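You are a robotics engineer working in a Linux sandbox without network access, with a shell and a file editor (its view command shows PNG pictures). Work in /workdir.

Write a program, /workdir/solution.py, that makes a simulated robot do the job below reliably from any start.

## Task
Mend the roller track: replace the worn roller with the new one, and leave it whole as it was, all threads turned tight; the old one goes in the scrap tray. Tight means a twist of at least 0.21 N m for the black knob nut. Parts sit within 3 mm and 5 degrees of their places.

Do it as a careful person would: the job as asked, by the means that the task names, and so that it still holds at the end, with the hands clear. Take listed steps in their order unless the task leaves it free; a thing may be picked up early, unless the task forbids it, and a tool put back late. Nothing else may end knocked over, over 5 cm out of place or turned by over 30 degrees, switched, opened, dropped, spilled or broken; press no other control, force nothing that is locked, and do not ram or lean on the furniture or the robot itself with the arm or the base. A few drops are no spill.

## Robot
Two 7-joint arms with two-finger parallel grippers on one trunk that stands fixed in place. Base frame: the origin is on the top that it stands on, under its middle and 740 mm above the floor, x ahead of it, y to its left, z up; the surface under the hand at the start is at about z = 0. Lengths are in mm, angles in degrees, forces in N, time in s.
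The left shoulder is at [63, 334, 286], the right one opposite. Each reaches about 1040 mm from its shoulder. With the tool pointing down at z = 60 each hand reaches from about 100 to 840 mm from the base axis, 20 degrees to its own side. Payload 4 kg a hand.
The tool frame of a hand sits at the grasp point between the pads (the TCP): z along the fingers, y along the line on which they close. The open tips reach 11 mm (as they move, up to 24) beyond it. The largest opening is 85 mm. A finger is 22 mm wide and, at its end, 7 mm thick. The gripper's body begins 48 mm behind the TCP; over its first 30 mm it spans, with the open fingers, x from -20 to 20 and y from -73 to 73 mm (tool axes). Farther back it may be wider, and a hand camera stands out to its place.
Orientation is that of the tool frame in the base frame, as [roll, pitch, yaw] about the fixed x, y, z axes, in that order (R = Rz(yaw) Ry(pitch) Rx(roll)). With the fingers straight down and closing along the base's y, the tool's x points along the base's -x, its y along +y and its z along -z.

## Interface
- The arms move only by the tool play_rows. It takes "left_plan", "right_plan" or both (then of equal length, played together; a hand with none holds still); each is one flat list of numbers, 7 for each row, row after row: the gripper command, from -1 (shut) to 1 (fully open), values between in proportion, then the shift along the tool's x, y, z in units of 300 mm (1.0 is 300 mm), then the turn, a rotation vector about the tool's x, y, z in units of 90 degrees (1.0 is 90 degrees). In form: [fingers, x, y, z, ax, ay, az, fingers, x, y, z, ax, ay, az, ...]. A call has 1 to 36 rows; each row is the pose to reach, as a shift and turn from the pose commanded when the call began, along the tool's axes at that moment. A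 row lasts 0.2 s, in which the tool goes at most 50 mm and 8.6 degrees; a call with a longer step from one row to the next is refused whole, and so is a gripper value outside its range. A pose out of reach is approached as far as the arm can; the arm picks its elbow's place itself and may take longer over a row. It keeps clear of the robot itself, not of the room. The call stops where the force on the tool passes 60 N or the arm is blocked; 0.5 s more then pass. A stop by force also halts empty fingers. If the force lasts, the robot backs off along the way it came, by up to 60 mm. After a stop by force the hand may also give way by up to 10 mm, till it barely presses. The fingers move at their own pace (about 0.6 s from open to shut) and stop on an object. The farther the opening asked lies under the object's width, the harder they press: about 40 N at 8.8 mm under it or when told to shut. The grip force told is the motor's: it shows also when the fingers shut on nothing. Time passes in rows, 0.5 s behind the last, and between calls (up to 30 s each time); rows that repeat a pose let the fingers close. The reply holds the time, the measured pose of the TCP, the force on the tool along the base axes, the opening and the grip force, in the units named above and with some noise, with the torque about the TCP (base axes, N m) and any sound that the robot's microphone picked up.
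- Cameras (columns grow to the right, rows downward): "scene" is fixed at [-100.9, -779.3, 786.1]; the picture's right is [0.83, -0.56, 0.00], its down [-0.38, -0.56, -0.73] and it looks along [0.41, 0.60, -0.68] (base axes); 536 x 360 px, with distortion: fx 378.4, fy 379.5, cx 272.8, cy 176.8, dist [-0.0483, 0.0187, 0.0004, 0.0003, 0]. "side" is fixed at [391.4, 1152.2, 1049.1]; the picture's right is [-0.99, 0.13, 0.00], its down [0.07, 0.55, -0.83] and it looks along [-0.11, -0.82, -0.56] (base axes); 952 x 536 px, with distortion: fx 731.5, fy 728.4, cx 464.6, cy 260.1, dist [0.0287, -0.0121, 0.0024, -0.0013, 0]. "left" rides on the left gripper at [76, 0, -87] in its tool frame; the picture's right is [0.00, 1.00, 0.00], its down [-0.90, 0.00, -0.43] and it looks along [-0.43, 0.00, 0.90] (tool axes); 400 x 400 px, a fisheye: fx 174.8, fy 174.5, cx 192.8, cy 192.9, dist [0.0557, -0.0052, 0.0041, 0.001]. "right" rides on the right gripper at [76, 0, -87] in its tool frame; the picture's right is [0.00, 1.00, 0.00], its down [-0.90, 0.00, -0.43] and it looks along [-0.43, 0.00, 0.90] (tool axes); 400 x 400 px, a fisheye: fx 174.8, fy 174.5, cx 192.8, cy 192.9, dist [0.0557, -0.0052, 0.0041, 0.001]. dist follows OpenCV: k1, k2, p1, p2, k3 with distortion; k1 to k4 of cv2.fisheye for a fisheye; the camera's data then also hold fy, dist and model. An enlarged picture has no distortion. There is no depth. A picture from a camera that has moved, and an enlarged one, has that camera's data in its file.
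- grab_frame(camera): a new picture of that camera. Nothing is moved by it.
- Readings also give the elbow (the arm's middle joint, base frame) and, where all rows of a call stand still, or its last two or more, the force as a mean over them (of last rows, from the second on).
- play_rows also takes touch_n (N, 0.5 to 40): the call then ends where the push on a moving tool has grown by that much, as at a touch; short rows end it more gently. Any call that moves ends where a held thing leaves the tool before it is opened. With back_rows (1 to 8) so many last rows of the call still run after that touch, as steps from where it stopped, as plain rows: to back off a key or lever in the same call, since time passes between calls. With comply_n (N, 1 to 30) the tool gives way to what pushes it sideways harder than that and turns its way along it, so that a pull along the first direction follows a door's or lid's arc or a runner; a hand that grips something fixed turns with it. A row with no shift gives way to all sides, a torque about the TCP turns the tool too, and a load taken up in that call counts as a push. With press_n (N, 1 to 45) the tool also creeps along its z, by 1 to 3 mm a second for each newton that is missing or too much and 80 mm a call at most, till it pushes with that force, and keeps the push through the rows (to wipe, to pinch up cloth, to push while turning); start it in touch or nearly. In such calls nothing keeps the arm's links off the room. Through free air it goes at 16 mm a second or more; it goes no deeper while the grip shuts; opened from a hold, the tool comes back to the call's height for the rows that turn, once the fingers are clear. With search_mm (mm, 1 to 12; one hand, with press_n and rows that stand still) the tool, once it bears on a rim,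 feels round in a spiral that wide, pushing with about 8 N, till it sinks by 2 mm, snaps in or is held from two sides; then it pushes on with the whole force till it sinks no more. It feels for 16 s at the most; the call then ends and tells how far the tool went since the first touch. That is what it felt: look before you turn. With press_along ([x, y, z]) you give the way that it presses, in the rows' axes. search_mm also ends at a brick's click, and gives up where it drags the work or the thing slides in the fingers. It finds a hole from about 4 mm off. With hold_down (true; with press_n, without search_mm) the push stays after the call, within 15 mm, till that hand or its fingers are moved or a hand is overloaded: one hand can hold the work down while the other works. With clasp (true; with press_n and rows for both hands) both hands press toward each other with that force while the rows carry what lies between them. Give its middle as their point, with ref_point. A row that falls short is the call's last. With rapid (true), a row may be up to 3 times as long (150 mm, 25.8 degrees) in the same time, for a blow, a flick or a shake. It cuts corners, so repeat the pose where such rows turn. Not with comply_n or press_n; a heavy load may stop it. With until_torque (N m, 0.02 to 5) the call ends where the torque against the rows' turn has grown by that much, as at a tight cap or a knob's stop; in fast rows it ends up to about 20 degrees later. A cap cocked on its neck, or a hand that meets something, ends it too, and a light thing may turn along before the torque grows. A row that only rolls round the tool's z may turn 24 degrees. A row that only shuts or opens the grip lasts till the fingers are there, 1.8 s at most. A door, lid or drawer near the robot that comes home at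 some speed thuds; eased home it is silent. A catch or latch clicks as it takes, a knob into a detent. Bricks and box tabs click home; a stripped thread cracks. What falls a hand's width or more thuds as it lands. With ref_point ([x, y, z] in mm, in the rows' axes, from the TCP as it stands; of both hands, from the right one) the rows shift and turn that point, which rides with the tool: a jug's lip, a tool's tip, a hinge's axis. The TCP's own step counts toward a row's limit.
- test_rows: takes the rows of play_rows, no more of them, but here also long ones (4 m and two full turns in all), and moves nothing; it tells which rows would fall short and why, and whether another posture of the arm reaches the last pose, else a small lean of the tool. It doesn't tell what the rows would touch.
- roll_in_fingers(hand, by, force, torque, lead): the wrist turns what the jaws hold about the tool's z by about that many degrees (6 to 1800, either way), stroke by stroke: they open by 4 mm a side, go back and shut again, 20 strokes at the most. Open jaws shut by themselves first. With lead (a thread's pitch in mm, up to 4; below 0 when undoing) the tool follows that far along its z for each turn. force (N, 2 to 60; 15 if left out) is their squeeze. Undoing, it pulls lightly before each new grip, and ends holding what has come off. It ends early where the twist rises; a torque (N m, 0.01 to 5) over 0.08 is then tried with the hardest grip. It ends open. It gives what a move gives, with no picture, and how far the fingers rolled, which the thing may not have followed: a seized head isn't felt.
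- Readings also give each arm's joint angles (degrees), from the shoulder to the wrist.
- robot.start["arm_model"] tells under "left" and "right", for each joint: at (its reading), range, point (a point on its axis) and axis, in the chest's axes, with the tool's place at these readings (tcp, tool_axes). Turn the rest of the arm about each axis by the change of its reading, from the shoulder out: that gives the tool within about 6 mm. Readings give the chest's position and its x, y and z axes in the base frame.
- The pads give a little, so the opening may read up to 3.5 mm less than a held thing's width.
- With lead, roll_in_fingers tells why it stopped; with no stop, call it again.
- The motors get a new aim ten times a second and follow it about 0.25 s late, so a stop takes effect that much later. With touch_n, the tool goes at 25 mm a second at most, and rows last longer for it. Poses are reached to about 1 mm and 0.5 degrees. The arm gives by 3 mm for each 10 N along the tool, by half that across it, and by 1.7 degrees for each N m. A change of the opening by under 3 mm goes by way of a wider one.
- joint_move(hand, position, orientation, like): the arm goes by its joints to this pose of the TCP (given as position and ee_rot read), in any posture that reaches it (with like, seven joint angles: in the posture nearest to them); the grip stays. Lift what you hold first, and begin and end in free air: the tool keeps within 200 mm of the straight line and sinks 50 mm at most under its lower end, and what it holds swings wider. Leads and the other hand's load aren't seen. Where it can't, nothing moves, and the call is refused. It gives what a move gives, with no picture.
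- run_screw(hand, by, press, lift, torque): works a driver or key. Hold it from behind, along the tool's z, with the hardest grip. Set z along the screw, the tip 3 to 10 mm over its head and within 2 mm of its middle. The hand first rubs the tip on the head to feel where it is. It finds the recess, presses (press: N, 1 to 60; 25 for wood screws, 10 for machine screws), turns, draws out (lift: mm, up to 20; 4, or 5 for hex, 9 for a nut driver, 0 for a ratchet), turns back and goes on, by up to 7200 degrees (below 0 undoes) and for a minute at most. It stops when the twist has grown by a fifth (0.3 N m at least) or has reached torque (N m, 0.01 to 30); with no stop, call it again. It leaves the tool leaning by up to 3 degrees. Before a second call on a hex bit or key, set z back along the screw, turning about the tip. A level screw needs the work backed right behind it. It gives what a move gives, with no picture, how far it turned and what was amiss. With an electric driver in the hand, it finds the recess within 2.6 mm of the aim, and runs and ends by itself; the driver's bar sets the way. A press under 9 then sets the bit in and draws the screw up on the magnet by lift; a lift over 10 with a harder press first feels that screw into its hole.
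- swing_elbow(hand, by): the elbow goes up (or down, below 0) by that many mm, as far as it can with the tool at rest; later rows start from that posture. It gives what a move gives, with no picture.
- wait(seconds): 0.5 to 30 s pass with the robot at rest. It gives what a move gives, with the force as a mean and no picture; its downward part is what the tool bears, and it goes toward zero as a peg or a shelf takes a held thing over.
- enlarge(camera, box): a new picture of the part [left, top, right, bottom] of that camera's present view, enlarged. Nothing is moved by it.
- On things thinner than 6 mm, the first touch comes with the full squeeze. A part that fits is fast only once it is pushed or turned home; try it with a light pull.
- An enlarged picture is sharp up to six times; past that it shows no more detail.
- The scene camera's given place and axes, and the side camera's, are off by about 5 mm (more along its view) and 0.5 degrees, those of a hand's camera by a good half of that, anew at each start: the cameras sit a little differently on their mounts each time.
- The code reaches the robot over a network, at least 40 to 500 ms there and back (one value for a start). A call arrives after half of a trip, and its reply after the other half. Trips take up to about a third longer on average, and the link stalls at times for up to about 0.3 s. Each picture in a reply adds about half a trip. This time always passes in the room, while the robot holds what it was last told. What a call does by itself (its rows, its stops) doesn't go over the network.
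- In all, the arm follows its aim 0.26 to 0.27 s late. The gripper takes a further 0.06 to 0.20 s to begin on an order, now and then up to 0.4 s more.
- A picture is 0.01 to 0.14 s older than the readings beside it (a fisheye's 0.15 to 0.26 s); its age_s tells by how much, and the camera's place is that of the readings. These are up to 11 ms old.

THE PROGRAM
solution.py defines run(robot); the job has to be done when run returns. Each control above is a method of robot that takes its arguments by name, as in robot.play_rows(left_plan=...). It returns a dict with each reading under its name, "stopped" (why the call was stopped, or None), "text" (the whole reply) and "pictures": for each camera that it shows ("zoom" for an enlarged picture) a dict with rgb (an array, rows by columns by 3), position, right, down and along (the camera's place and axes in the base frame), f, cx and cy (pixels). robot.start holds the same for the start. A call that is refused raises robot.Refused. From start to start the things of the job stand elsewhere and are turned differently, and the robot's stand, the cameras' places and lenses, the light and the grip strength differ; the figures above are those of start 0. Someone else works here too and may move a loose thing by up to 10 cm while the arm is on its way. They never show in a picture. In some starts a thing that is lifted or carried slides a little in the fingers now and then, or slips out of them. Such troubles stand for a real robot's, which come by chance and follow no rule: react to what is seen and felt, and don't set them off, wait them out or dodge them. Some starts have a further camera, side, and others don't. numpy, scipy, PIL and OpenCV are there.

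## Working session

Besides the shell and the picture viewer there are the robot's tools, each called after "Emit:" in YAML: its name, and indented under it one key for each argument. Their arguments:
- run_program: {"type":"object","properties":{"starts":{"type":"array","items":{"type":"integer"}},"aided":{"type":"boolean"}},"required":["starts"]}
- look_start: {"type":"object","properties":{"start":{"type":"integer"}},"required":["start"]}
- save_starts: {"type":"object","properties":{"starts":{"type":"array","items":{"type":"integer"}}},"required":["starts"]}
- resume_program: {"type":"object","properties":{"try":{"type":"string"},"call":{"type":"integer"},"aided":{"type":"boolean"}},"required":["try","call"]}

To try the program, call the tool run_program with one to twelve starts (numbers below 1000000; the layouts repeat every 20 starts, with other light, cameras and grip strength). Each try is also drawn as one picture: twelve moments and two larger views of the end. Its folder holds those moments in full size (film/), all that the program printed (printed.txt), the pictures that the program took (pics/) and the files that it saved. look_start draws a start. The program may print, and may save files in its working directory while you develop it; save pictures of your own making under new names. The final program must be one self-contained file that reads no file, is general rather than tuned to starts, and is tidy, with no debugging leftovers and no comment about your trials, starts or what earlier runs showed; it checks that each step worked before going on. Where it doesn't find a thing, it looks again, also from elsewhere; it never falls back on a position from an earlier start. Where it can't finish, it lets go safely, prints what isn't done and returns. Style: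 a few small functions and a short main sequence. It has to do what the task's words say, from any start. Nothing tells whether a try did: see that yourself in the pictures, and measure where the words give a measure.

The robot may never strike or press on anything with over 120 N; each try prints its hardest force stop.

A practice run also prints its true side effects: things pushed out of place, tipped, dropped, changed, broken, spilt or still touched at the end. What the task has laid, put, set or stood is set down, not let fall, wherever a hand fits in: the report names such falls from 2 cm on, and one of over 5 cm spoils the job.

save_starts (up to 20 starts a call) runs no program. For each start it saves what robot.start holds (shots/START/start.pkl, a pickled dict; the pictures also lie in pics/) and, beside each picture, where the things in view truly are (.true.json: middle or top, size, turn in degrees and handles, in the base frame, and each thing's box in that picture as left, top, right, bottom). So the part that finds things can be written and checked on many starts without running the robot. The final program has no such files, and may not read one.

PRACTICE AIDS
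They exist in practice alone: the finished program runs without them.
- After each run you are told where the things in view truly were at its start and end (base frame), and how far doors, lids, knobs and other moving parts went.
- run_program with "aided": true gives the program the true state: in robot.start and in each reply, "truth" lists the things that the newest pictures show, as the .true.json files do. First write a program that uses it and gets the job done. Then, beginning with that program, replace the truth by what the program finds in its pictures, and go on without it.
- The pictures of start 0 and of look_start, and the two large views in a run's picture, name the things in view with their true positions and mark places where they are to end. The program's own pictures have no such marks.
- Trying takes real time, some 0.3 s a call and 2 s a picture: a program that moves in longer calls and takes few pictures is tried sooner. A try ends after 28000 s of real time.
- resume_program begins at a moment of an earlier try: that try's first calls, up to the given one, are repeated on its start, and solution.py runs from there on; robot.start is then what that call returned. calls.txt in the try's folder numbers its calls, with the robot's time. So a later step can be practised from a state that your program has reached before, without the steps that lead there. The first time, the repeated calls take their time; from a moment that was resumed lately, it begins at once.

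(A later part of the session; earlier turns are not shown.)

```bash
cd /workdir/dev; cat src/e_job*
```

```text
# ---------------------------------------------------------------- handling the parts

CARRY_Z = 100.0         # the height of a carried part's middle: just above the knobs
TRAVEL_Z = 320.0        # the height at which the empty hand goes across: above the leaflet
TIGHT = 0.36            # N m; safely above the 0.21 asked for


@dataclass(eq=False)
class Part:
    name: str
    kind: Kind
    home: np.ndarray = None     # its place in the track
    pose: np.ndarray = None     # where it was last seen or put
    seated: bool = False        # whether it is in its place; for a knob, on its stud
    wedged: bool = False        # whether it has fallen onto or between the rollers
    turns: float = 0.0          # how many degrees a knob is unscrewed


def grip(kind, heading=0.0, lean=0.0, offset=0.0):
    """The tool's pose in a part's frame: the camera toward heading, the wrist leaning that way."""
    slant = np.sin(np.radians(lean))
    tips = frame((offset - 10 * slant, 0, 11 * abs(slant) - kind.depth), pitch=lean)
    return frame(yaw=heading) @ tips @ frame((0, 0, 23.5)) @ DOWN


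def holds_for(kind):
    """Ways to hold a part, with what each costs: upright and in the middle is best."""
    if kind is KNOB:
        ways = itertools.product((0,), (0, 15, 25, 32), (0,))
    elif kind is RAIL:
        ways = itertools.product((0, 180), (0, 15, 25, 32, 37), (0, 50, 100, 145))
    else:
        ways = itertools.product((0,), (0, 12, 20, -12), (0,))
    return [(6 * abs(lean) + 4 * offset, grip(kind, heading, lean, offset)) for heading, lean, offset in ways]


def alike(kind, pose):
    """Poses in which a part looks the same as in this one, with what each costs. A rail keeps its way round."""
    if kind is KNOB:
        return [(0, pose @ frame(yaw=yaw)) for yaw in range(0, 360, 30)]
    if kind is RAIL:
        return [(0, pose)]
    return [(10 * abs(roll), pose @ frame(yaw=yaw, roll=roll)) for yaw in (0, 180) for roll in (0, -20, 20)]


def balls(kind, hold):
    """Balls in the tool's frame that fill the hand and the part in it."""
    length, width, _ = kind.size
    spine = np.outer(np.linspace(-1, 1, length // 20), ((length - width) / 2, 0, 0))
    return np.vstack([HAND, np.c_[apply(inverse(hold), spine), np.full(len(spine), width / 2)]])


def above(pose, hold):
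    """The tool's pose at carrying height over a part's pose."""
    return raised(pose, max(CARRY_Z - pose[2, 3], 12)) @ hold


def effort(source, target):
    return distance(source, target) + abs(wrap(yaw_of(source) - yaw_of(target)))


class Bench:
    """The working arm, and what it knows of the things on the table."""

    def __init__(self, arm, track):
        self.arm, self.track, self.room, self.earlier, self.parts = arm, track, None, [], []
        self.held, self.hold, self.mishaps, self.dice = None, None, [], np.random.default_rng(0)
        self.troubles = (Unfinished, arm.robot.Refused)

    # ---- getting about

    def route(self, start, goal, shape=HAND, heights=(0, 180, 300)):
        """A way for the hand that is in reach and keeps clear of things, or None."""
        def allowed(poses):
            return self.arm.comfortable(poses).all() and self.room.clear(poses, shape, 8).all()

        turnings = ((0, 1), (0, 0.6), (0.4, 1), (0, 0.2), (0.4, 0.6), (0.8, 1))
        ways = itertools.product(heights, (0, 1, 2), turnings)
        return next(filter(None, (self.arm.arch(start, goal, *way, allowed) for way in ways)), None)

    def way_to(self, goal):
        return self.route(self.arm.aim, goal) or self.arm.arch(self.arm.aim, goal, 300)

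    def approach(self, pose, *legs):
        """Takes the hand, if empty, high over a pose. Gives whether it can go down to it and on along the legs."""
        if not self.held:
            self.arm.travel(self.arm.lifted(pose, TRAVEL_Z))
        return self.arm.reaches(self.way_to(raised(pose, 30)) + [pose], *legs)

    def viewpoint(self, along, across, turn=0.0, z=TRAVEL_Z):
        """An upright pose over a point given in the track's frame, drawn into the arm's easy reach."""
        offset = (apply(self.track, (along, across, 0)) - self.arm.shoulder)[:2]
        offset *= np.clip(np.linalg.norm(offset), 215, 590) / np.linalg.norm(offset)
        position = np.r_[self.arm.shoulder[:2] + offset, z]
        return frame(position, self.arm.azimuth(position) + turn) @ DOWN

    def view_from(self, *spot):
        self.arm.travel(self.viewpoint(*spot))
        return self.arm.look()

    # ---- looking

    def calibrate(self, z):
        """Finds the track exactly, and with it how the hand's camera really sits. Gives the slots, worn one first."""
        views = [self.view_from(0, -15)]
        self.track = find_track(views, self.track)
        for turn in (-90, 90, 0):
            self.arm.glide(self.arm.arch(self.arm.aim, self.viewpoint(0, -15, turn, z), 0))
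            views.append(self.arm.look())
        track, correction, support = fit(views, TRACK, self.track, (20, 20, 0.3, 0, 0, 5), (4, 4, 4, 0.4, 0.4, 0.4))
        slots = [track @ frame((x, 0, ROLLER_Z - RAIL_Z), 90) for x in SLOTS]
        blues = [share_of(blue, views, apply(slot, np.linspace((-45, 0, 12), (45, 0, 12), 20))) for slot in slots]
        if support < 0.5 or not min(blues) < 0.35 < 0.5 < sorted(blues)[1]:
            return None
        self.track, self.arm.correction = track, correction
        return [slots[k] for k in np.argsort(blues)]

    def survey(self, wide=False):
        """Looks over the table, from nearby or also from farther out, and maps what stands on it."""
        spots = [(-270, -40), (0, -20), (270, -40)]
        if wide:
            spots += [(420, -120, -70), (120, 40, 80), (-120, 40, -80), (-420, -120, 70)]
        if apply(inverse(self.track), self.arm.aim[:3, 3])[0] > 0:
            spots.reverse()
        self.room = Room([self.view_from(*spot) for spot in spots], self.track)

    def locate(self, part, views, least=SURE):
        others = [other.pose for other in self.parts if other.kind is part.kind and other is not part]
        return self.room.locate(part.kind, part.pose, others, views, least)

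    def search_gaps(self, kind):
        """The pose of a knob or roller that has fallen between two rollers, where it shows only as a change."""
        z, across, top = (43, range(-44, 45, 2), ring(24) + (0, 0, 6)) if kind is KNOB else (
            55, [0], np.linspace((-45, 0, 13), (45, 0, 13), 24))
        poses = [self.track @ frame((x, y, z - RAIL_Z), 90) for x in SLOTS[1:] - 25 for y in across]
        changes = self.room.change(self.earlier, np.array([apply(pose, top) for pose in poses]))
        return poses[np.argmax(changes)] if np.max(changes) > 0.2 else None

    def find(self, part):
        """Finds a loose thing in the last survey's pictures, or else in a wider survey's."""
        pose = self.locate(part, self.room.views, 0.45)
        if pose is None and part.kind in (KNOB, ROLLER, WORN):
            pose = self.search_gaps(part.kind)
        if pose is None:
            self.survey(wide=True)
            pose = self.locate(part, self.room.views)
        if pose is None and part.kind is WORN:          # it does not show in its slot, so the fingers feel for it
            pose = part.home
        if pose is None:
            raise Unfinished(f"the {part.name} was not found")
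        part.seated = part.home is not None and distance(pose, part.home) < (9 if part.kind is KNOB else 3)
        part.wedged = part.kind is not RAIL and self.room.among_rollers(pose) and pose[2, 3] > 40
        part.pose = part.home if part.seated else pose

    def measure(self, kind, guess, spread, within):
        """Fits a thing in a new picture from where the hand is. Gives its pose, or None if it is not near guess."""
        pose, _, support = fit([self.arm.look()], kind, guess, spread)
        return pose if support > SURE and distance(pose, guess) < within else None

    # ---- planning

    def free_spots(self, kind, source, hold):
        """Some poses on the bare table for a part held in this way, with what each costs."""
        spots = grid_at(kind.size[2] / 2)[::3, ::3].reshape(-1, 3)
        spots = spots[(apply(inverse(self.track), spots)[:, 1] < RAIL_Y + 10) & (self.room.height(spots, 16) < 0)]
        for yaw in range(0, 360, 45 if kind is KNOB else 90):
            poses = np.tile(frame(yaw=yaw_of(self.track) + yaw), (len(spots), 1, 1))
            poses[:, :3, 3] = spots
            poses = poses[self.arm.comfortable(poses @ hold)]
            room = np.sum([self.room.clear(poses @ hold, balls(kind, hold), margin) for margin in (8, 22, 40)], axis=0)
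            reach = np.linalg.norm(poses[:, :2, 3] - self.arm.shoulder[:2], axis=1)
            fees = np.array([np.inf, 450, 120, 0])[room] + 2 * np.maximum(abs(reach - 400) - 140, 0)
            if kind is KNOB:        # best on its own side of the track, so as not to be carried over the rollers
                outward = self.track[:3, 1] * np.sign((source - self.track)[:3, 3] @ self.track[:3, 1])
                fees += 1.5 * np.maximum((source - poses)[:, :3, 3] @ outward, 0)
            costs = fees + np.linalg.norm(poses[:, :3, 3] - source[:3, 3], axis=1)
            for _ in range(6):
                if np.isfinite(costs).any():
                    best = np.argmin(costs)
                    yield fees[best], poses[best]
                    costs[np.linalg.norm(poses[:, :3, 3] - poses[best, :3, 3], axis=1) < 70] = np.inf

    def fits(self, pose):
        """Whether the arm can take this pose at a part, with the hand's body clear of the tall things about."""
        return self.arm.comfortable([pose, raised(pose, 30)]).all() and self.room.clear([raised(pose, 25)], HAND[4:], 0)

    def awkwardness(self, pose):
        """What a pose of the hand costs: for a twisted wrist, a finger by the track's wall, a past failure."""
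        twisted = abs(wrap(yaw_of(pose) - self.arm.azimuth(pose[:3, 3])))
        cramped = pose[2, 3] < 40 and TRACK_TOP in self.room.height(apply(pose, [(0, -26, 20), (0, 26, 20)]), 14)
        failures = sum(np.linalg.norm((pose - mishap)[:2] @ (40, 0, -60, 1)) < 25 for mishap in self.mishaps)
        return twisted / 2 + 1000 * cramped + 400 * failures + self.dice.uniform(0, 40 * len(self.mishaps))

    def reckon(self, priced, hold):
        """Those of a part's poses that the hand can take with this hold, with their full costs."""
        return [(cost + self.awkwardness(pose @ hold), pose) for cost, pose in priced if self.fits(pose @ hold)]

    def choose(self, part, place=None):
        """The plainest way to take a part to a place or a free spot: its pose as gripped, the hold and the target."""
        arm, kind, options = self.arm, part.kind, []
        poses = alike(kind, part.pose)[3::6] if kind is KNOB and part.wedged else alike(kind, part.pose)
        for cost, hold in [(0, self.hold)] if self.held else holds_for(kind):
            sources = [(0, arm.aim @ inverse(hold))] if self.held else self.reckon(poses, hold)
            if sources:
                targets = self.free_spots(kind, part.pose, hold) if place is None else alike(kind, place)
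                options += [(cost + extra + fee + effort(source, target), source, hold, target)
                            for fee, target in self.reckon(targets, hold) for extra, source in sources]
        options.sort(key=lambda option: option[0])
        for heights in ((0,), (180, 300)):
            routes = ((option, self.route(above(*option[1:3]), above(option[3], option[2]), balls(kind, option[2]),
                                          heights)) for option in options)
            for (_, source, hold, target), poses in itertools.islice(filter(lambda entry: entry[1], routes), 30):
                if self.approach(source @ hold, poses + [target @ hold]):
                    return source, hold, target
        raise Unfinished(f"there is no way to move the {part.name}")

    # ---- picking up and setting down

    def check_grip(self, part):
        if not self.arm.holds(part.kind):
            part.seated = False
            raise Unfinished(f"the {part.name} is not in the fingers")

    def grasp(self, part, pick):
        """Goes down onto a part and shuts the fingers on it."""
        self.arm.opening = part.kind.size[1] + 10
        self.arm.feel(pick, force=6)
        if distance(self.arm.pose, pick) < (7 if part.wedged else 3.5):
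            self.arm.fingers(SHUT)
        self.check_grip(part)

    def lift(self, part, hold):
        start = self.arm.aim
        if not (self.arm.feel(above(start @ inverse(hold), hold), force=20) and self.arm.holds(part.kind)):
            if self.arm.holds(part.kind):
                self.arm.feel(start, force=20)
            raise Unfinished(f"the {part.name} did not come up")
        self.held, self.hold, part.seated = part, hold, False

    def pick_up(self, part, place=None):
        """Grips and lifts a part in a way that suits where it is to go. Gives its pose there."""
        source, hold, target = self.choose(part, place)
        self.arm.glide(self.way_to(above(source, hold)))
        by_sight = not (part.wedged or part.seated and part.kind.colour is dull)
        if by_sight:
            seen = self.locate(part, [self.arm.look()])
            if seen is None or distance(seen, part.pose) > 25:
                part.seated = False
                raise Unfinished(f"the {part.name} is no longer where it was")
            source, part.pose = seen @ inverse(part.pose) @ source, seen
            self.arm.move(above(source, hold))
        self.grasp(part, source @ hold)
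        if part.kind is RAIL and self.arm.read("finger_gap") < 17:
            self.roll_over()
            raise Unfinished(f"the {part.name} lay on its side")
        if by_sight and part.kind in (RAIL, ROLLER) and self.measure(part.kind, source, HELD, within=6) is None:
            part.seated = False
            raise Unfinished(f"the {part.name} is not gripped where it should be")
        self.lift(part, inverse(source) @ self.arm.aim)
        return target

    def carry(self, target):
        arm, goal = self.arm, above(target, self.hold)
        arm.glide(self.route(arm.aim, goal, balls(self.held.kind, self.hold)) or arm.arch(arm.aim, goal, 0))

    def lower(self, target, snug):
        """Lowers the held part till it rests, feeling for the hole if it is to fit. Gives whether it got down."""
        arm, goal = self.arm, target @ self.hold
        arm.move(above(target, self.hold))
        arm.feel(raised(goal, -5), force=4, step=3)
        for searches in range(3):
            self.check_grip(self.held)
            if (arm.pose - goal)[2, 3] < (4 if snug else 12):       # the part may have slid down in the fingers
                return True
            if snug and searches < 2:
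                arm.press([arm.aim] * 3, 8, search_mm=4)
        arm.feel(above(target, self.hold), force=20)
        return False

    def allow_for_slide(self, least):
        """Looks how the held part lies in the fingers, and goes by that if it is off by more than least."""
        kind, expected = self.held.kind, self.arm.pose @ inverse(self.hold)
        seen = self.measure(kind, expected, (3, 3, 3, 0, 0, 0) if kind is KNOB else HELD, within=25)
        if seen is not None and mismatch(expected, seen) > least:
            self.hold = inverse(seen) @ self.arm.pose

    def deliver(self, target, snug=False):
        """Carries the held part to target and sets it down. Gives how far below the target it came to rest."""
        part = self.held
        self.carry(target)
        for least in (2, 0):
            self.check_grip(part)
            if snug:
                self.allow_for_slide(least)
            if self.lower(target, snug):
                self.let_go()
                sunk, part.pose = (target - part.pose)[2, 3], levelled(target)
                return sunk
        raise Unfinished(f"the {part.name} does not go down into its place")

    def lay_aside(self):
        self.deliver(self.choose(self.held)[2])

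    def let_go(self):
        if self.held:
            self.held.pose, self.held = levelled(self.arm.pose @ inverse(self.hold)), None
        self.arm.fingers(OPEN)
        self.arm.follow(self.arm.way(self.arm.aim, at_least(self.arm.aim, 125), step=20))

    def recover(self):
        """Sets down whatever is in the hand, on a free spot or else right below, and takes the hand up."""
        for left in (3, 2, 1, 0):
            self.mishaps.append(self.arm.pose)
            if not (self.held and self.arm.holds(self.held.kind)):
                break
            with suppress(*self.troubles):
                if left:
                    return self.lay_aside()
                self.arm.feel(raised(self.arm.aim, 20 - self.arm.aim[2, 3]), force=4, step=3)
        self.let_go()

    # ---- righting what has fallen

    def roll_over(self):
        """Rolls the gripped rail from its side onto its face, by dragging the shut fingertips over its upper edge."""
        arm, edge = self.arm, self.arm.aim @ frame((0, 10, 0))
        arm.fingers(OPEN)
        arm.move(raised(arm.aim, 30))
        arm.fingers(SHUT)
        arm.move(raised(edge, 30))
        arm.feel(edge, force=2, step=3)
        arm.press(arm.way(arm.aim, arm.aim @ frame((0, 25, 0)), step=1), 3)

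    def turn_over(self, knob):
        """Sets a knob that is upside down on the far rail, tips it onto its rim and from there onto its hub."""
        arm, (first, last) = self.arm, (frame(pitch=lean) @ frame((0, 0, 18.5)) @ DOWN for lean in (45, -45))
        spots = [self.track @ frame((x, RAIL_Y, KNOB_Z - RAIL_Z), yaw) for x in (-65, 65) for yaw in (0, 180)]
        spot = min(spots, key=lambda spot: np.linalg.norm(spot[:3, 3] - arm.shoulder) + self.awkwardness(spot @ first))
        self.deliver(self.pick_up(knob, spot))
        for source, target in itertools.permutations((spot, raised(spot, 6.5))):
            arm.travel(at_least(spot @ DOWN, TRAVEL_Z))
            arm.glide(self.way_to(above(source, first)))
            self.grasp(knob, source @ first)
            self.lift(knob, last)
            self.deliver(target)

    # ---- turning the knobs

    def round_stud(self, knob, lean, angles):
        """Poses of the hand on a knob at its present height, turned by these angles from facing outward."""
        centre = knob.home[:3, 3] + (0, 0, np.clip(knob.turns / 360, 0, THREAD))
        return [frame(centre) @ grip(KNOB, self.arm.azimuth(centre) + angle, lean) for angle in angles]

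    def take_hold(self, knob, side):
        """Grips a knob at one side of a stroke, with the least lean that leaves room. Gives lean and half stroke."""
        for lean in (0, 10, 15, 20, 25, 30, 35):
            angles = np.arange(-140, 141, 10)
            awkward = angles[~self.arm.comfortable(self.round_stud(knob, lean, angles))]
            half = min([*(abs(awkward) - 10), 70 if lean else 140])
            stroke = self.round_stud(knob, lean, np.linspace(side * half, -side * half, 15))
            if half >= 60 and self.approach(stroke[0], stroke):
                self.arm.glide(self.way_to(raised(stroke[0], CARRY_Z - KNOB_Z)))
                self.grasp(knob, stroke[0])
                return lean, half
        raise Unfinished(f"the {knob.name} is out of reach")

    def regrip(self, knob, lean, angle):
        """Opens the fingers at the end of a stroke and grips the knob again at its beginning."""
        back = self.round_stud(knob, lean, [angle, *steps(angle, -angle, 8.4 if lean else 23.5), -angle, -angle])
        self.arm.follow([self.arm.aim, *back], [OPEN] * len(back) + [SHUT])
        self.check_grip(knob)

    def unscrew(self, knob):
        """Turns a knob, stroke by stroke, till a light pull lifts it."""
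        lean, half = self.take_hold(knob, -1)
        while knob.turns < 2 * 360 * THREAD:
            stroke = self.round_stud(knob, lean, steps(-half, half, 8.4 if lean else 23.5))
            pulled = self.arm.follow(stroke + [raised(stroke[-1], 5)] * 2)
            knob.turns += 2 * half
            if pulled and (self.arm.aim - self.arm.pose)[2, 3] < 2 and self.arm.holds(KNOB):
                knob.turns = 360 * THREAD
                return self.lift(knob, grip(KNOB, lean=lean))
            self.regrip(knob, lean, half)
        raise Unfinished(f"the {knob.name} does not come off")

    def run_down(self, knob):
        """Turns a knob down: swiftly while it runs free, in small steps once it resists. Gives whether it is tight."""
        arm, centre, twists = self.arm, knob.home[:3, 3], []
        lean, half = self.take_hold(knob, 1)
        while knob.turns > -720:
            if twists or not arm.follow(self.round_stud(knob, lean, steps(half, -half, 8.4)), until_torque=0.3):
                for angle in steps(wrap(yaw_of(arm.aim) - arm.azimuth(centre)), -half, 5):
                    arm.follow(self.round_stud(knob, lean, [angle]))
                    twists.append(arm.twist(centre))
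                    if sum(twists[-3:]) > 3 * TIGHT or sum(twists[-24:]) > 24 * TIGHT / 3:      # or the fingers slip
                        knob.turns -= half - angle
                        return True
                twists = twists if np.mean(twists[-6:]) > 0.08 else []
            knob.turns -= 2 * half
            self.regrip(knob, lean, -half)
        return False

    # ---- the steps of the job

    def take_off(self, part):
        """Moves a part from the track to a free spot on the table."""
        if part.kind is KNOB and part.seated:
            self.unscrew(part)
            self.lay_aside()
        elif part.pose[2, 3] > 12:
            self.deliver(self.pick_up(part))

    def scrap(self, worn, tray):
        """Lays the worn roller in the tray, and checks that the tray is still round it."""
        self.find(tray)
        if inside(worn.pose, tray.pose):
            return
        spot = inverse(tray.pose) @ self.pick_up(worn, tray.pose)
        self.carry(tray.pose @ spot)
        seen = self.locate(tray, [self.arm.look()], 0.45)
        if seen is not None and distance(seen, tray.pose) > 8:
            tray.pose = seen
        self.deliver(tray.pose @ spot)
        if not inside(worn.pose, self.locate(tray, [self.arm.look()])):
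            raise Unfinished(f"the {worn.name} is not in the tray")

    def put_in(self, part):
        """Seats a rail or the new roller in the track, and checks that it lies there."""
        if not part.seated:
            self.deliver(self.pick_up(part, part.home), snug=True)
            if self.measure(part.kind, part.home, LYING, within=3) is None:
                raise Unfinished(f"the {part.name} is not seen in its place")
            part.seated = True

    def screw_on(self, knob):
        """Sets a knob on its stud and tightens it. If it jams early or never grips, it comes off again."""
        if not knob.seated:
            sunk = self.deliver(self.pick_up(knob, raised(knob.home, THREAD)), snug=True)
            knob.seated = True
            if sunk > 3.3:                  # upside down, it slides over the thread
                knob.pose = knob.home
                self.turn_over(knob)
                raise Unfinished(f"the {knob.name} was upside down")
        tight = self.run_down(knob)
        self.let_go()
        if not tight or knob.turns > 360:
            self.take_off(knob)
            raise Unfinished(f"the {knob.name} does not run down its thread")

    def do(self, step, part, *more):
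        """Does a step after a new look at the table, and starts it over if it goes wrong."""
        self.mishaps = []
        for tries in range(10):
            try:
                self.survey(wide=tries > 1)
                self.earlier = self.earlier if tries else self.room.views
                if not part.seated:
                    self.find(part)
                if part.wedged or part.kind is KNOB and not part.seated and part.pose[2, 3] > 12:
                    self.take_off(part)
                else:
                    return step(part, *more)
            except self.troubles as trouble:
                print(f"Trouble: {trouble}.")
                self.recover()
        raise Unfinished("a step went wrong again and again")


# ---------------------------------------------------------------- the job

def share_of(colour, views, points):
    """How much of these points shows in a colour, over all pictures that see them."""
    shares = [colour(view.sample(pixels[None]))[0][seen] for view in views for pixels, seen in [view.project(points)]]
    return np.concatenate([*shares, [0.5]]).mean()


def inside(pose, tray):
    return tray is not None and (abs(apply(inverse(tray), pose[:3, 3])) < (70, 45, 12)).all()


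def find_track(views, known=None):
    """The rough pose of yellow rails with blue rollers between them, y away from the robot; else the known one.

    Each picture is judged by itself, since the cameras disagree by more than a rail's width.
    """
    rails = [(x, y, 8) for x in range(-150, 151, 10) for y in (-RAIL_Y, RAIL_Y)]
    rollers = [(x, y, -8) for x in SLOTS for y in range(-40, 41, 10)]
    found = [(0.4, known)]
    for view in views:
        for pose in candidates([view], TRACK, RAIL_Z + 4)[:1]:
            pose = raised(pose, -4) @ frame(yaw=0 if pose[:2, 1] @ pose[:2, 3] > 0 else 180)
            likeness = share_of(yellow, [view], apply(pose, rails)) * share_of(blue, [view], apply(pose, rollers))
            found.append((likeness, pose))
    return max(found, key=lambda entry: entry[0])[1]


def set_up(robot):
    """Finds the track, parks the arm that is farther from it and gives the other one's bench."""
    arms = [Arm(robot, side) for side in ("left", "right")]
    track = find_track([View(picture) for picture in robot.start["pictures"].values()])
    for arm in arms:
        if track is None:
            arm.travel(frame((330, 0.7 * arm.shoulder[1], 420)) @ DOWN)
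            track = find_track([arm.look(), View(robot.grab_frame(camera="scene")["pictures"]["scene"])])
    if track is None:
        raise Unfinished("the track was not found")
    arm, idle = sorted(arms, key=lambda arm: abs(arm.shoulder[1] - track[1, 3]))
    side = np.sign(idle.shoulder[1])
    idle.travel(frame((160, 680 * side, 400), 75 * side) @ DOWN)
    bench = Bench(arm, track)
    arm.travel(bench.viewpoint(0, -15, z=380))
    return bench


def list_steps(bench):
    """Takes stock of the track's parts. Gives the steps of the job: what each does, how, and to what."""
    slots = bench.calibrate(150) or bench.calibrate(190) or bench.calibrate(230)
    if not slots:
        raise Unfinished("the rails and the worn roller could not be made out")
    sides = (("near", -RAIL_Y), ("far", RAIL_Y))
    knobs = [Part(f"{name} knob", KNOB, bench.track @ frame((0, y, KNOB_Z - RAIL_Z))) for name, y in sides]
    rails = [Part(f"{name} rail", RAIL, bench.track @ frame((0, y, 0))) for name, y in sides]
    worn = Part("worn roller", WORN, slots[0])
    bench.parts = [*knobs, *rails, worn, *(Part("roller", ROLLER, slot) for slot in slots[1:])]
    for part in bench.parts:
        part.pose, part.seated = part.home, True
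    new, tray = Part("new roller", ROLLER, slots[0]), Part("scrap tray", TRAY)
    bench.survey()
    bench.find(new)
    bench.find(tray)
    return [*((bench.take_off, part) for part in knobs + rails),
            (bench.scrap, worn, tray),
            *((bench.put_in, part) for part in [new, *rails[::-1]]),
            *((bench.screw_on, knob) for knob in knobs[::-1])]


def run(robot):
    todo = None
    try:
        bench = set_up(robot)
        todo = list_steps(bench)
        while todo:
            bench.do(*todo[0])
            todo.pop(0)
        bench.arm.move(bench.arm.lifted(bench.arm.aim, 250))
    except (Unfinished, robot.Refused) as trouble:
        left = [f"{step.__name__.replace('_', ' ')} the {part.name}" for step, part, *_ in todo or ()]
        print(f"Stopped, as {trouble}. Not done: {'the whole job' if todo is None else ', '.join(left) or 'nothing'}.")
```

```bash
cd /workdir/dev; cat src/a_geo* src/b_vis*
```

```text
"""Mend the roller track: knobs and rails off, worn roller into the tray, new roller in, rails and knobs back on.

Lengths are in mm and angles in degrees. A pose is a 4 x 4 matrix in the base frame. A part's own frame sits at
its middle, with x along its length and z up.
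"""
import itertools
from contextlib import suppress
from dataclasses import dataclass
from typing import Callable

import cv2
import numpy as np
from scipy.optimize import least_squares
from scipy.spatial.transform import Rotation


class Unfinished(Exception):
    """A step could not be done."""


# ---------------------------------------------------------------- geometry

inverse = np.linalg.inv


def frame(position=(0, 0, 0), yaw=0.0, pitch=0.0, roll=0.0):
    pose = np.eye(4)
    pose[:3, :3] = Rotation.from_euler("ZYX", [yaw, pitch, roll], degrees=True).as_matrix()
    pose[:3, 3] = position
    return pose


def motion(vector):
    """The pose given by a shift and a rotation vector."""
    pose = np.eye(4)
    pose[:3, :3] = Rotation.from_rotvec(vector[3:], degrees=True).as_matrix()
    pose[:3, 3] = vector[:3]
    return pose


def vector_of(pose):
    return np.r_[pose[:3, 3], Rotation.from_matrix(pose[:3, :3]).as_rotvec(degrees=True)]


def apply(pose, points):
    return np.asarray(points, float) @ pose[:3, :3].T + pose[:3, 3]


def raised(pose, height):
    return frame((0, 0, height)) @ pose


def at_least(pose, z):
    return raised(pose, max(z - pose[2, 3], 0))


def yaw_of(pose):
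    return np.degrees(np.arctan2(pose[..., 1, 0], pose[..., 0, 0]))


def levelled(pose):
    return frame(pose[:3, 3], yaw_of(pose))


def distance(a, b):
    return np.linalg.norm(a[:3, 3] - b[:3, 3])


def mismatch(a, b):
    """How far two poses are apart, with a degree counting as a millimetre."""
    return np.linalg.norm(vector_of(inverse(a) @ b))


def wrap(angle):
    return (angle + 180) % 360 - 180


def steps(first, last, step):
    """Even steps, none longer than step, that lead from first to last."""
    return np.linspace(first, last, int(abs(last - first) / step) + 2)[1:]


def box(length, width, height):
    return np.array(list(itertools.product((-0.5, 0.5), repeat=3))) * (length, width, height)


def ring(diameter):
    turns = np.linspace(0, 2 * np.pi, 24, endpoint=False)
    return np.c_[np.cos(turns), np.sin(turns), 0 * turns] * diameter / 2


# ---------------------------------------------------------------- the things, as drawn on the leaflet

def ramp(value, zero, one):
    return np.clip((value - zero) / (one - zero), 0, 1)


def chroma(rgb):
    """Log ratios of red and of blue to green, which hardly change with the light."""
    light = np.log(rgb + 4.0)
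    return light[..., 0] - light[..., 1], light[..., 2] - light[..., 1]


def yellow(rgb):
    r, b = chroma(rgb)
    return ramp(b, -0.22, -0.42) * ramp(r, 0.55, 0.4)


def blue(rgb):
    return ramp(chroma(rgb)[1], 0.32, 0.45)


def red(rgb):
    r, b = chroma(rgb)
    return ramp(r, 0.25, 0.4) * ramp(b, -0.5, -0.35)


def dull(rgb):
    r, b = chroma(rgb)
    return ramp(r, -0.28, -0.16) * ramp(r, 0.5, 0.3) * ramp(abs(b), 0.4, 0.28) * ramp(rgb.max(axis=-1), 150, 110)


@dataclass(eq=False)
class Kind:
    size: tuple
    colour: Callable
    solids: list                # corner points of the convex pieces that show in the kind's colour
    holes: tuple = ()           # middles of the holes in its top
    levels: tuple = ()          # heights at which to look for it: on the table, upside down, in or on the track
    depth: float = 0.0          # how far below its middle the fingertips reach when they grip it


RAIL_Y, RAIL_Z, KNOB_Z, ROLLER_Z, TRACK_TOP, HOLE = 68.0, 54.0, 69.5, 36.0, 78.0, 7.2
THREAD = 6.0            # how far a knob stands above its seat where its thread begins; the pitch is 1 mm
SLOTS = np.arange(-125, 126, 50)
TRACK = Kind((320, 154, 16), yellow, [box(320, 18, 16) + (0, y, 0) for y in (-RAIL_Y, RAIL_Y)],
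             [(x, y, 8) for x in (-100, 100) for y in (-RAIL_Y, RAIL_Y)])
RAIL = Kind((320, 18, 16), yellow, [box(320, 18, 16)], [(-100, 0, 8), (100, 0, 8)], (8, RAIL_Z), depth=4)
KNOB = Kind((28, 28, 15), dull, [ring(28) + (0, 0, 7.5)], [(0, 0, 7.5)], (7.5, 2, KNOB_Z + THREAD / 2), depth=5)
ROLLER = Kind((141, 28, 28), blue, [np.vstack([ring(27.7)[:, ::-1] + (x, 0, 0) for x in (-57, 57)])], (),
              (14, 28, ROLLER_Z, 60), depth=8)
WORN = Kind(ROLLER.size, dull, ROLLER.solids, (), (14, 18), depth=8)
TRAY = Kind((180, 110, 35), red, [box(180, 110, 0) + (0, 0, 17.5)], (), (17.5,))


# ---------------------------------------------------------------- seeing

SURE = 0.33             # the share of an outline that must be borne out for a thing to count as seen
LYING, ASKEW, HELD = (10, 10, 0, 0, 0, 10), (10, 10, 10, 0, 5, 10), (12, 0.5, 2, 0, 5, 0.5)     # spreads for fit
CELL = 4
GRID = np.dstack(np.meshgrid(np.arange(-200.0, 800, CELL), np.arange(-1100.0, 1100, CELL), indexing="ij"))


def grid_at(z):
    return np.dstack([GRID, np.full(GRID.shape[:2], z)])


class View:
    """A picture with its camera."""

    def __init__(self, picture, correction=np.eye(4), gap=0.0):
        self.lens, self.rgb, self.gap = picture, picture["rgb"].astype(np.float32), gap
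        axes = Rotation.from_matrix(np.column_stack([picture[axis] for axis in ("right", "down", "along")]))
        self.pose = motion(np.r_[picture["position"], axes.as_rotvec(degrees=True)]) @ correction

    def project(self, points):
        """Pixels of points in the base frame, and whether the camera has a free view that way."""
        x, y, z = np.moveaxis(apply(inverse(self.pose), points), -1, 0)
        k, off_axis = self.lens["dist"], np.hypot(x, y) + 1e-9
        angle = np.arctan2(off_axis, z)
        if self.lens.get("model") == "fisheye":
            x, y = np.array([x, y]) * angle * np.polyval([*k[::-1], 1], angle ** 2) / off_axis
            gripper = (y > 0.04) & (abs(x) < 0.3 + 1.2 * y)
            between_fingers = (y < 0.48) & (abs(x) < self.gap / 330)
            seen = (angle < 1.05) & (between_fingers | ~gripper)
        else:
            z = np.maximum(z, 1.0)
            x, y = np.array([x, y]) * np.polyval([k[1], k[0], 1], (off_axis / z) ** 2) / z
            seen = angle < 0.75
        pixels = np.stack([self.lens["cx"] + self.lens["f"] * x, self.lens["cy"] + self.lens["fy"] * y], axis=-1)
        return pixels, seen & ((pixels > 1) & (pixels < np.array(self.rgb.shape[1::-1]) - 2)).all(axis=-1)

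    def sample(self, pixels):
        return cv2.remap(self.rgb, pixels.astype(np.float32), None, cv2.INTER_LINEAR)

    def from_above(self, z):
        """The colours on the table's grid at height z, and the cells that the picture shows."""
        pixels, seen = self.project(grid_at(z))
        return self.sample(pixels), seen


def outline(view, kind, pose):
    """Points along a thing's silhouette and holes, the way it runs there and whether it is a hole's rim."""
    loops, points, ways, rims = [], [], [], []
    for solid in kind.solids:
        rays = apply(pose, solid) - view.pose[:3, 3]
        flat = rays[:, :2] / np.maximum(-rays[:, 2:], 1.0)
        loops.append((solid[cv2.convexHull(flat.astype(np.float32), returnPoints=False).ravel()], False))
    for corners, rim in loops + [(ring(HOLE)[::-2] + hole, True) for hole in kind.holes]:
        for a, b in zip(corners, np.roll(corners, -1, axis=0)):
            way, count = (b - a) / np.linalg.norm(b - a), int(np.clip(np.linalg.norm(b - a) / 2, 1, 40))
            if abs(way[0]) > 0.9 or a[2] + b[2] > -6 or pose[2, 3] > 70:     # else a support may hide this end
                points += [a + (b - a) * (k + 0.5) / count for k in range(count)]
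                ways += [way] * count
                rims += [rim] * count
    return np.array(points), np.array(ways), np.array(rims)


def edges(view, kind, pose, reach):
    """Looks across the expected outline, reach pixels each way, for the place where the thing's colour ends.

    Gives the outline's points in view, their normals in the picture, the pixels found, whether one was found, and
    whether the outline runs across the thing there.
    """
    points, ways, rims = outline(view, kind, pose)
    pixels, seen = view.project(apply(pose, points))
    normals = (view.project(apply(pose, points + 0.5 * ways))[0] - pixels)[:, ::-1] * (-1, 1)
    normals /= np.linalg.norm(normals, axis=1, keepdims=True) + 1e-9
    steps = np.arange(-reach - 2, reach + 2.1, 0.5)
    profile = view.sample(pixels[:, None] + steps[:, None] * normals[:, None])
    inside, light = kind.colour(profile), profile.sum(axis=2) + 1
    slope = np.linalg.norm(profile[:, 5:-3] - profile[:, 3:-5], axis=2)
    darker = ramp(light[:, 8:] / light[:, :-8], 0.9, 0.7) * rims[:, None]
    gate, steps = inside[:, :-8] * np.maximum(1 - inside[:, 8:], darker), steps[4:-4]
    peak = steps[np.argmax(slope * gate * np.exp(-(steps / reach) ** 2), axis=1)]
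    near = np.abs(steps - peak[:, None]) <= 1.5
    weights = slope ** 2 * near + 1e-6
    pixels += normals * ((weights * steps).sum(axis=1) / weights.sum(axis=1))[:, None]
    found, across = (gate * near).max(axis=1) > 0.4, abs(ways[:, 0]) < 0.7
    return [column[seen] for column in (points, normals, pixels, found, across)]


def fit(views, kind, pose, spread, mount_spread=(0,) * 6):
    """Lays a thing's outline onto the pictures.

    The spreads tell how far the thing's pose and the camera's mounting may be off (shift, then turn). Gives the
    pose, the correction to the camera, and the share of the outline that the pictures bear out, along the thing or
    across it, whichever is less.
    """
    spreads = np.r_[spread, mount_spread] * np.repeat((1, kind is not KNOB, 1, 1), 3)
    free, values = spreads > 0, np.zeros(np.count_nonzero(spreads))
    cameras = [view.pose for view in views]

    def settle(values):
        change = np.zeros(12)
        change[free] = values * spreads[free]
        for view, camera in zip(views, cameras):
            view.pose = camera @ motion(change[6:])
        return pose @ motion(change[:6]), motion(change[6:])

    def misfit(values):
        placed = settle(values)[0]
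        return np.concatenate([((view.project(apply(placed, points))[0] - pixels) * normals).sum(axis=1) * found
                               for view, (points, normals, pixels, found, _) in zip(views, matches)])

    def softened(values):
        errors = misfit(values)
        return np.r_[errors / (1 + (errors * 8 / reach) ** 2) ** 0.3, values]

    for reach in (12, 12, 8, 5, 3, 3):
        matches = [edges(view, kind, settle(values)[0], reach) for view in views]
        values = least_squares(softened, values, max_nfev=12).x
    found, across = (np.concatenate([match[k] for match in matches]) for k in (3, 4))
    good = found & (np.abs(misfit(values)) < 1.2)
    return (*settle(values), min(good[group].sum() / max(group.sum(), 6) for group in (across, ~across)))


def candidates(views, kind, z):
    """Level poses at height z where the pictures show a patch of the kind's colour and shape, best first."""
    layers = [view.from_above(z + np.vstack(kind.solids)[:, 2].mean()) for view in views]
    votes, voters = np.sum([(kind.colour(rgb) * seen, seen) for rgb, seen in layers], axis=0)
    evidence = np.float32(votes / np.maximum(voters, 1))
    yaws, scores, half = np.arange(0, 1 if kind is KNOB else 180, 4), [], int(kind.size[0] / CELL / 1.6) + 8
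    for yaw in yaws:
        shape = np.zeros((2 * half + 1,) * 2, np.uint8)
        for solid in kind.solids:
            corners = (apply(frame(yaw=yaw), solid)[:, 1::-1] / CELL + half) * 16
            cv2.fillConvexPoly(shape, cv2.convexHull(corners.astype(np.int32)), 1, shift=4)
        core, rim = cv2.erode(shape, None), cv2.dilate(shape, None, iterations=4) - cv2.dilate(shape, None)
        scores.append(cv2.filter2D(evidence, -1, core / core.sum() - 1.5 * rim / rim.sum()))
    best, turn = np.max(scores, axis=0), np.argmax(scores, axis=0)
    peaks = np.argwhere((best == cv2.dilate(best, np.ones((9, 9)))) & (best > 0.2))
    return [frame((*GRID[i, j], z), yaws[turn[i, j]]) for i, j in sorted(peaks, key=lambda p: -best[tuple(p)])]
```

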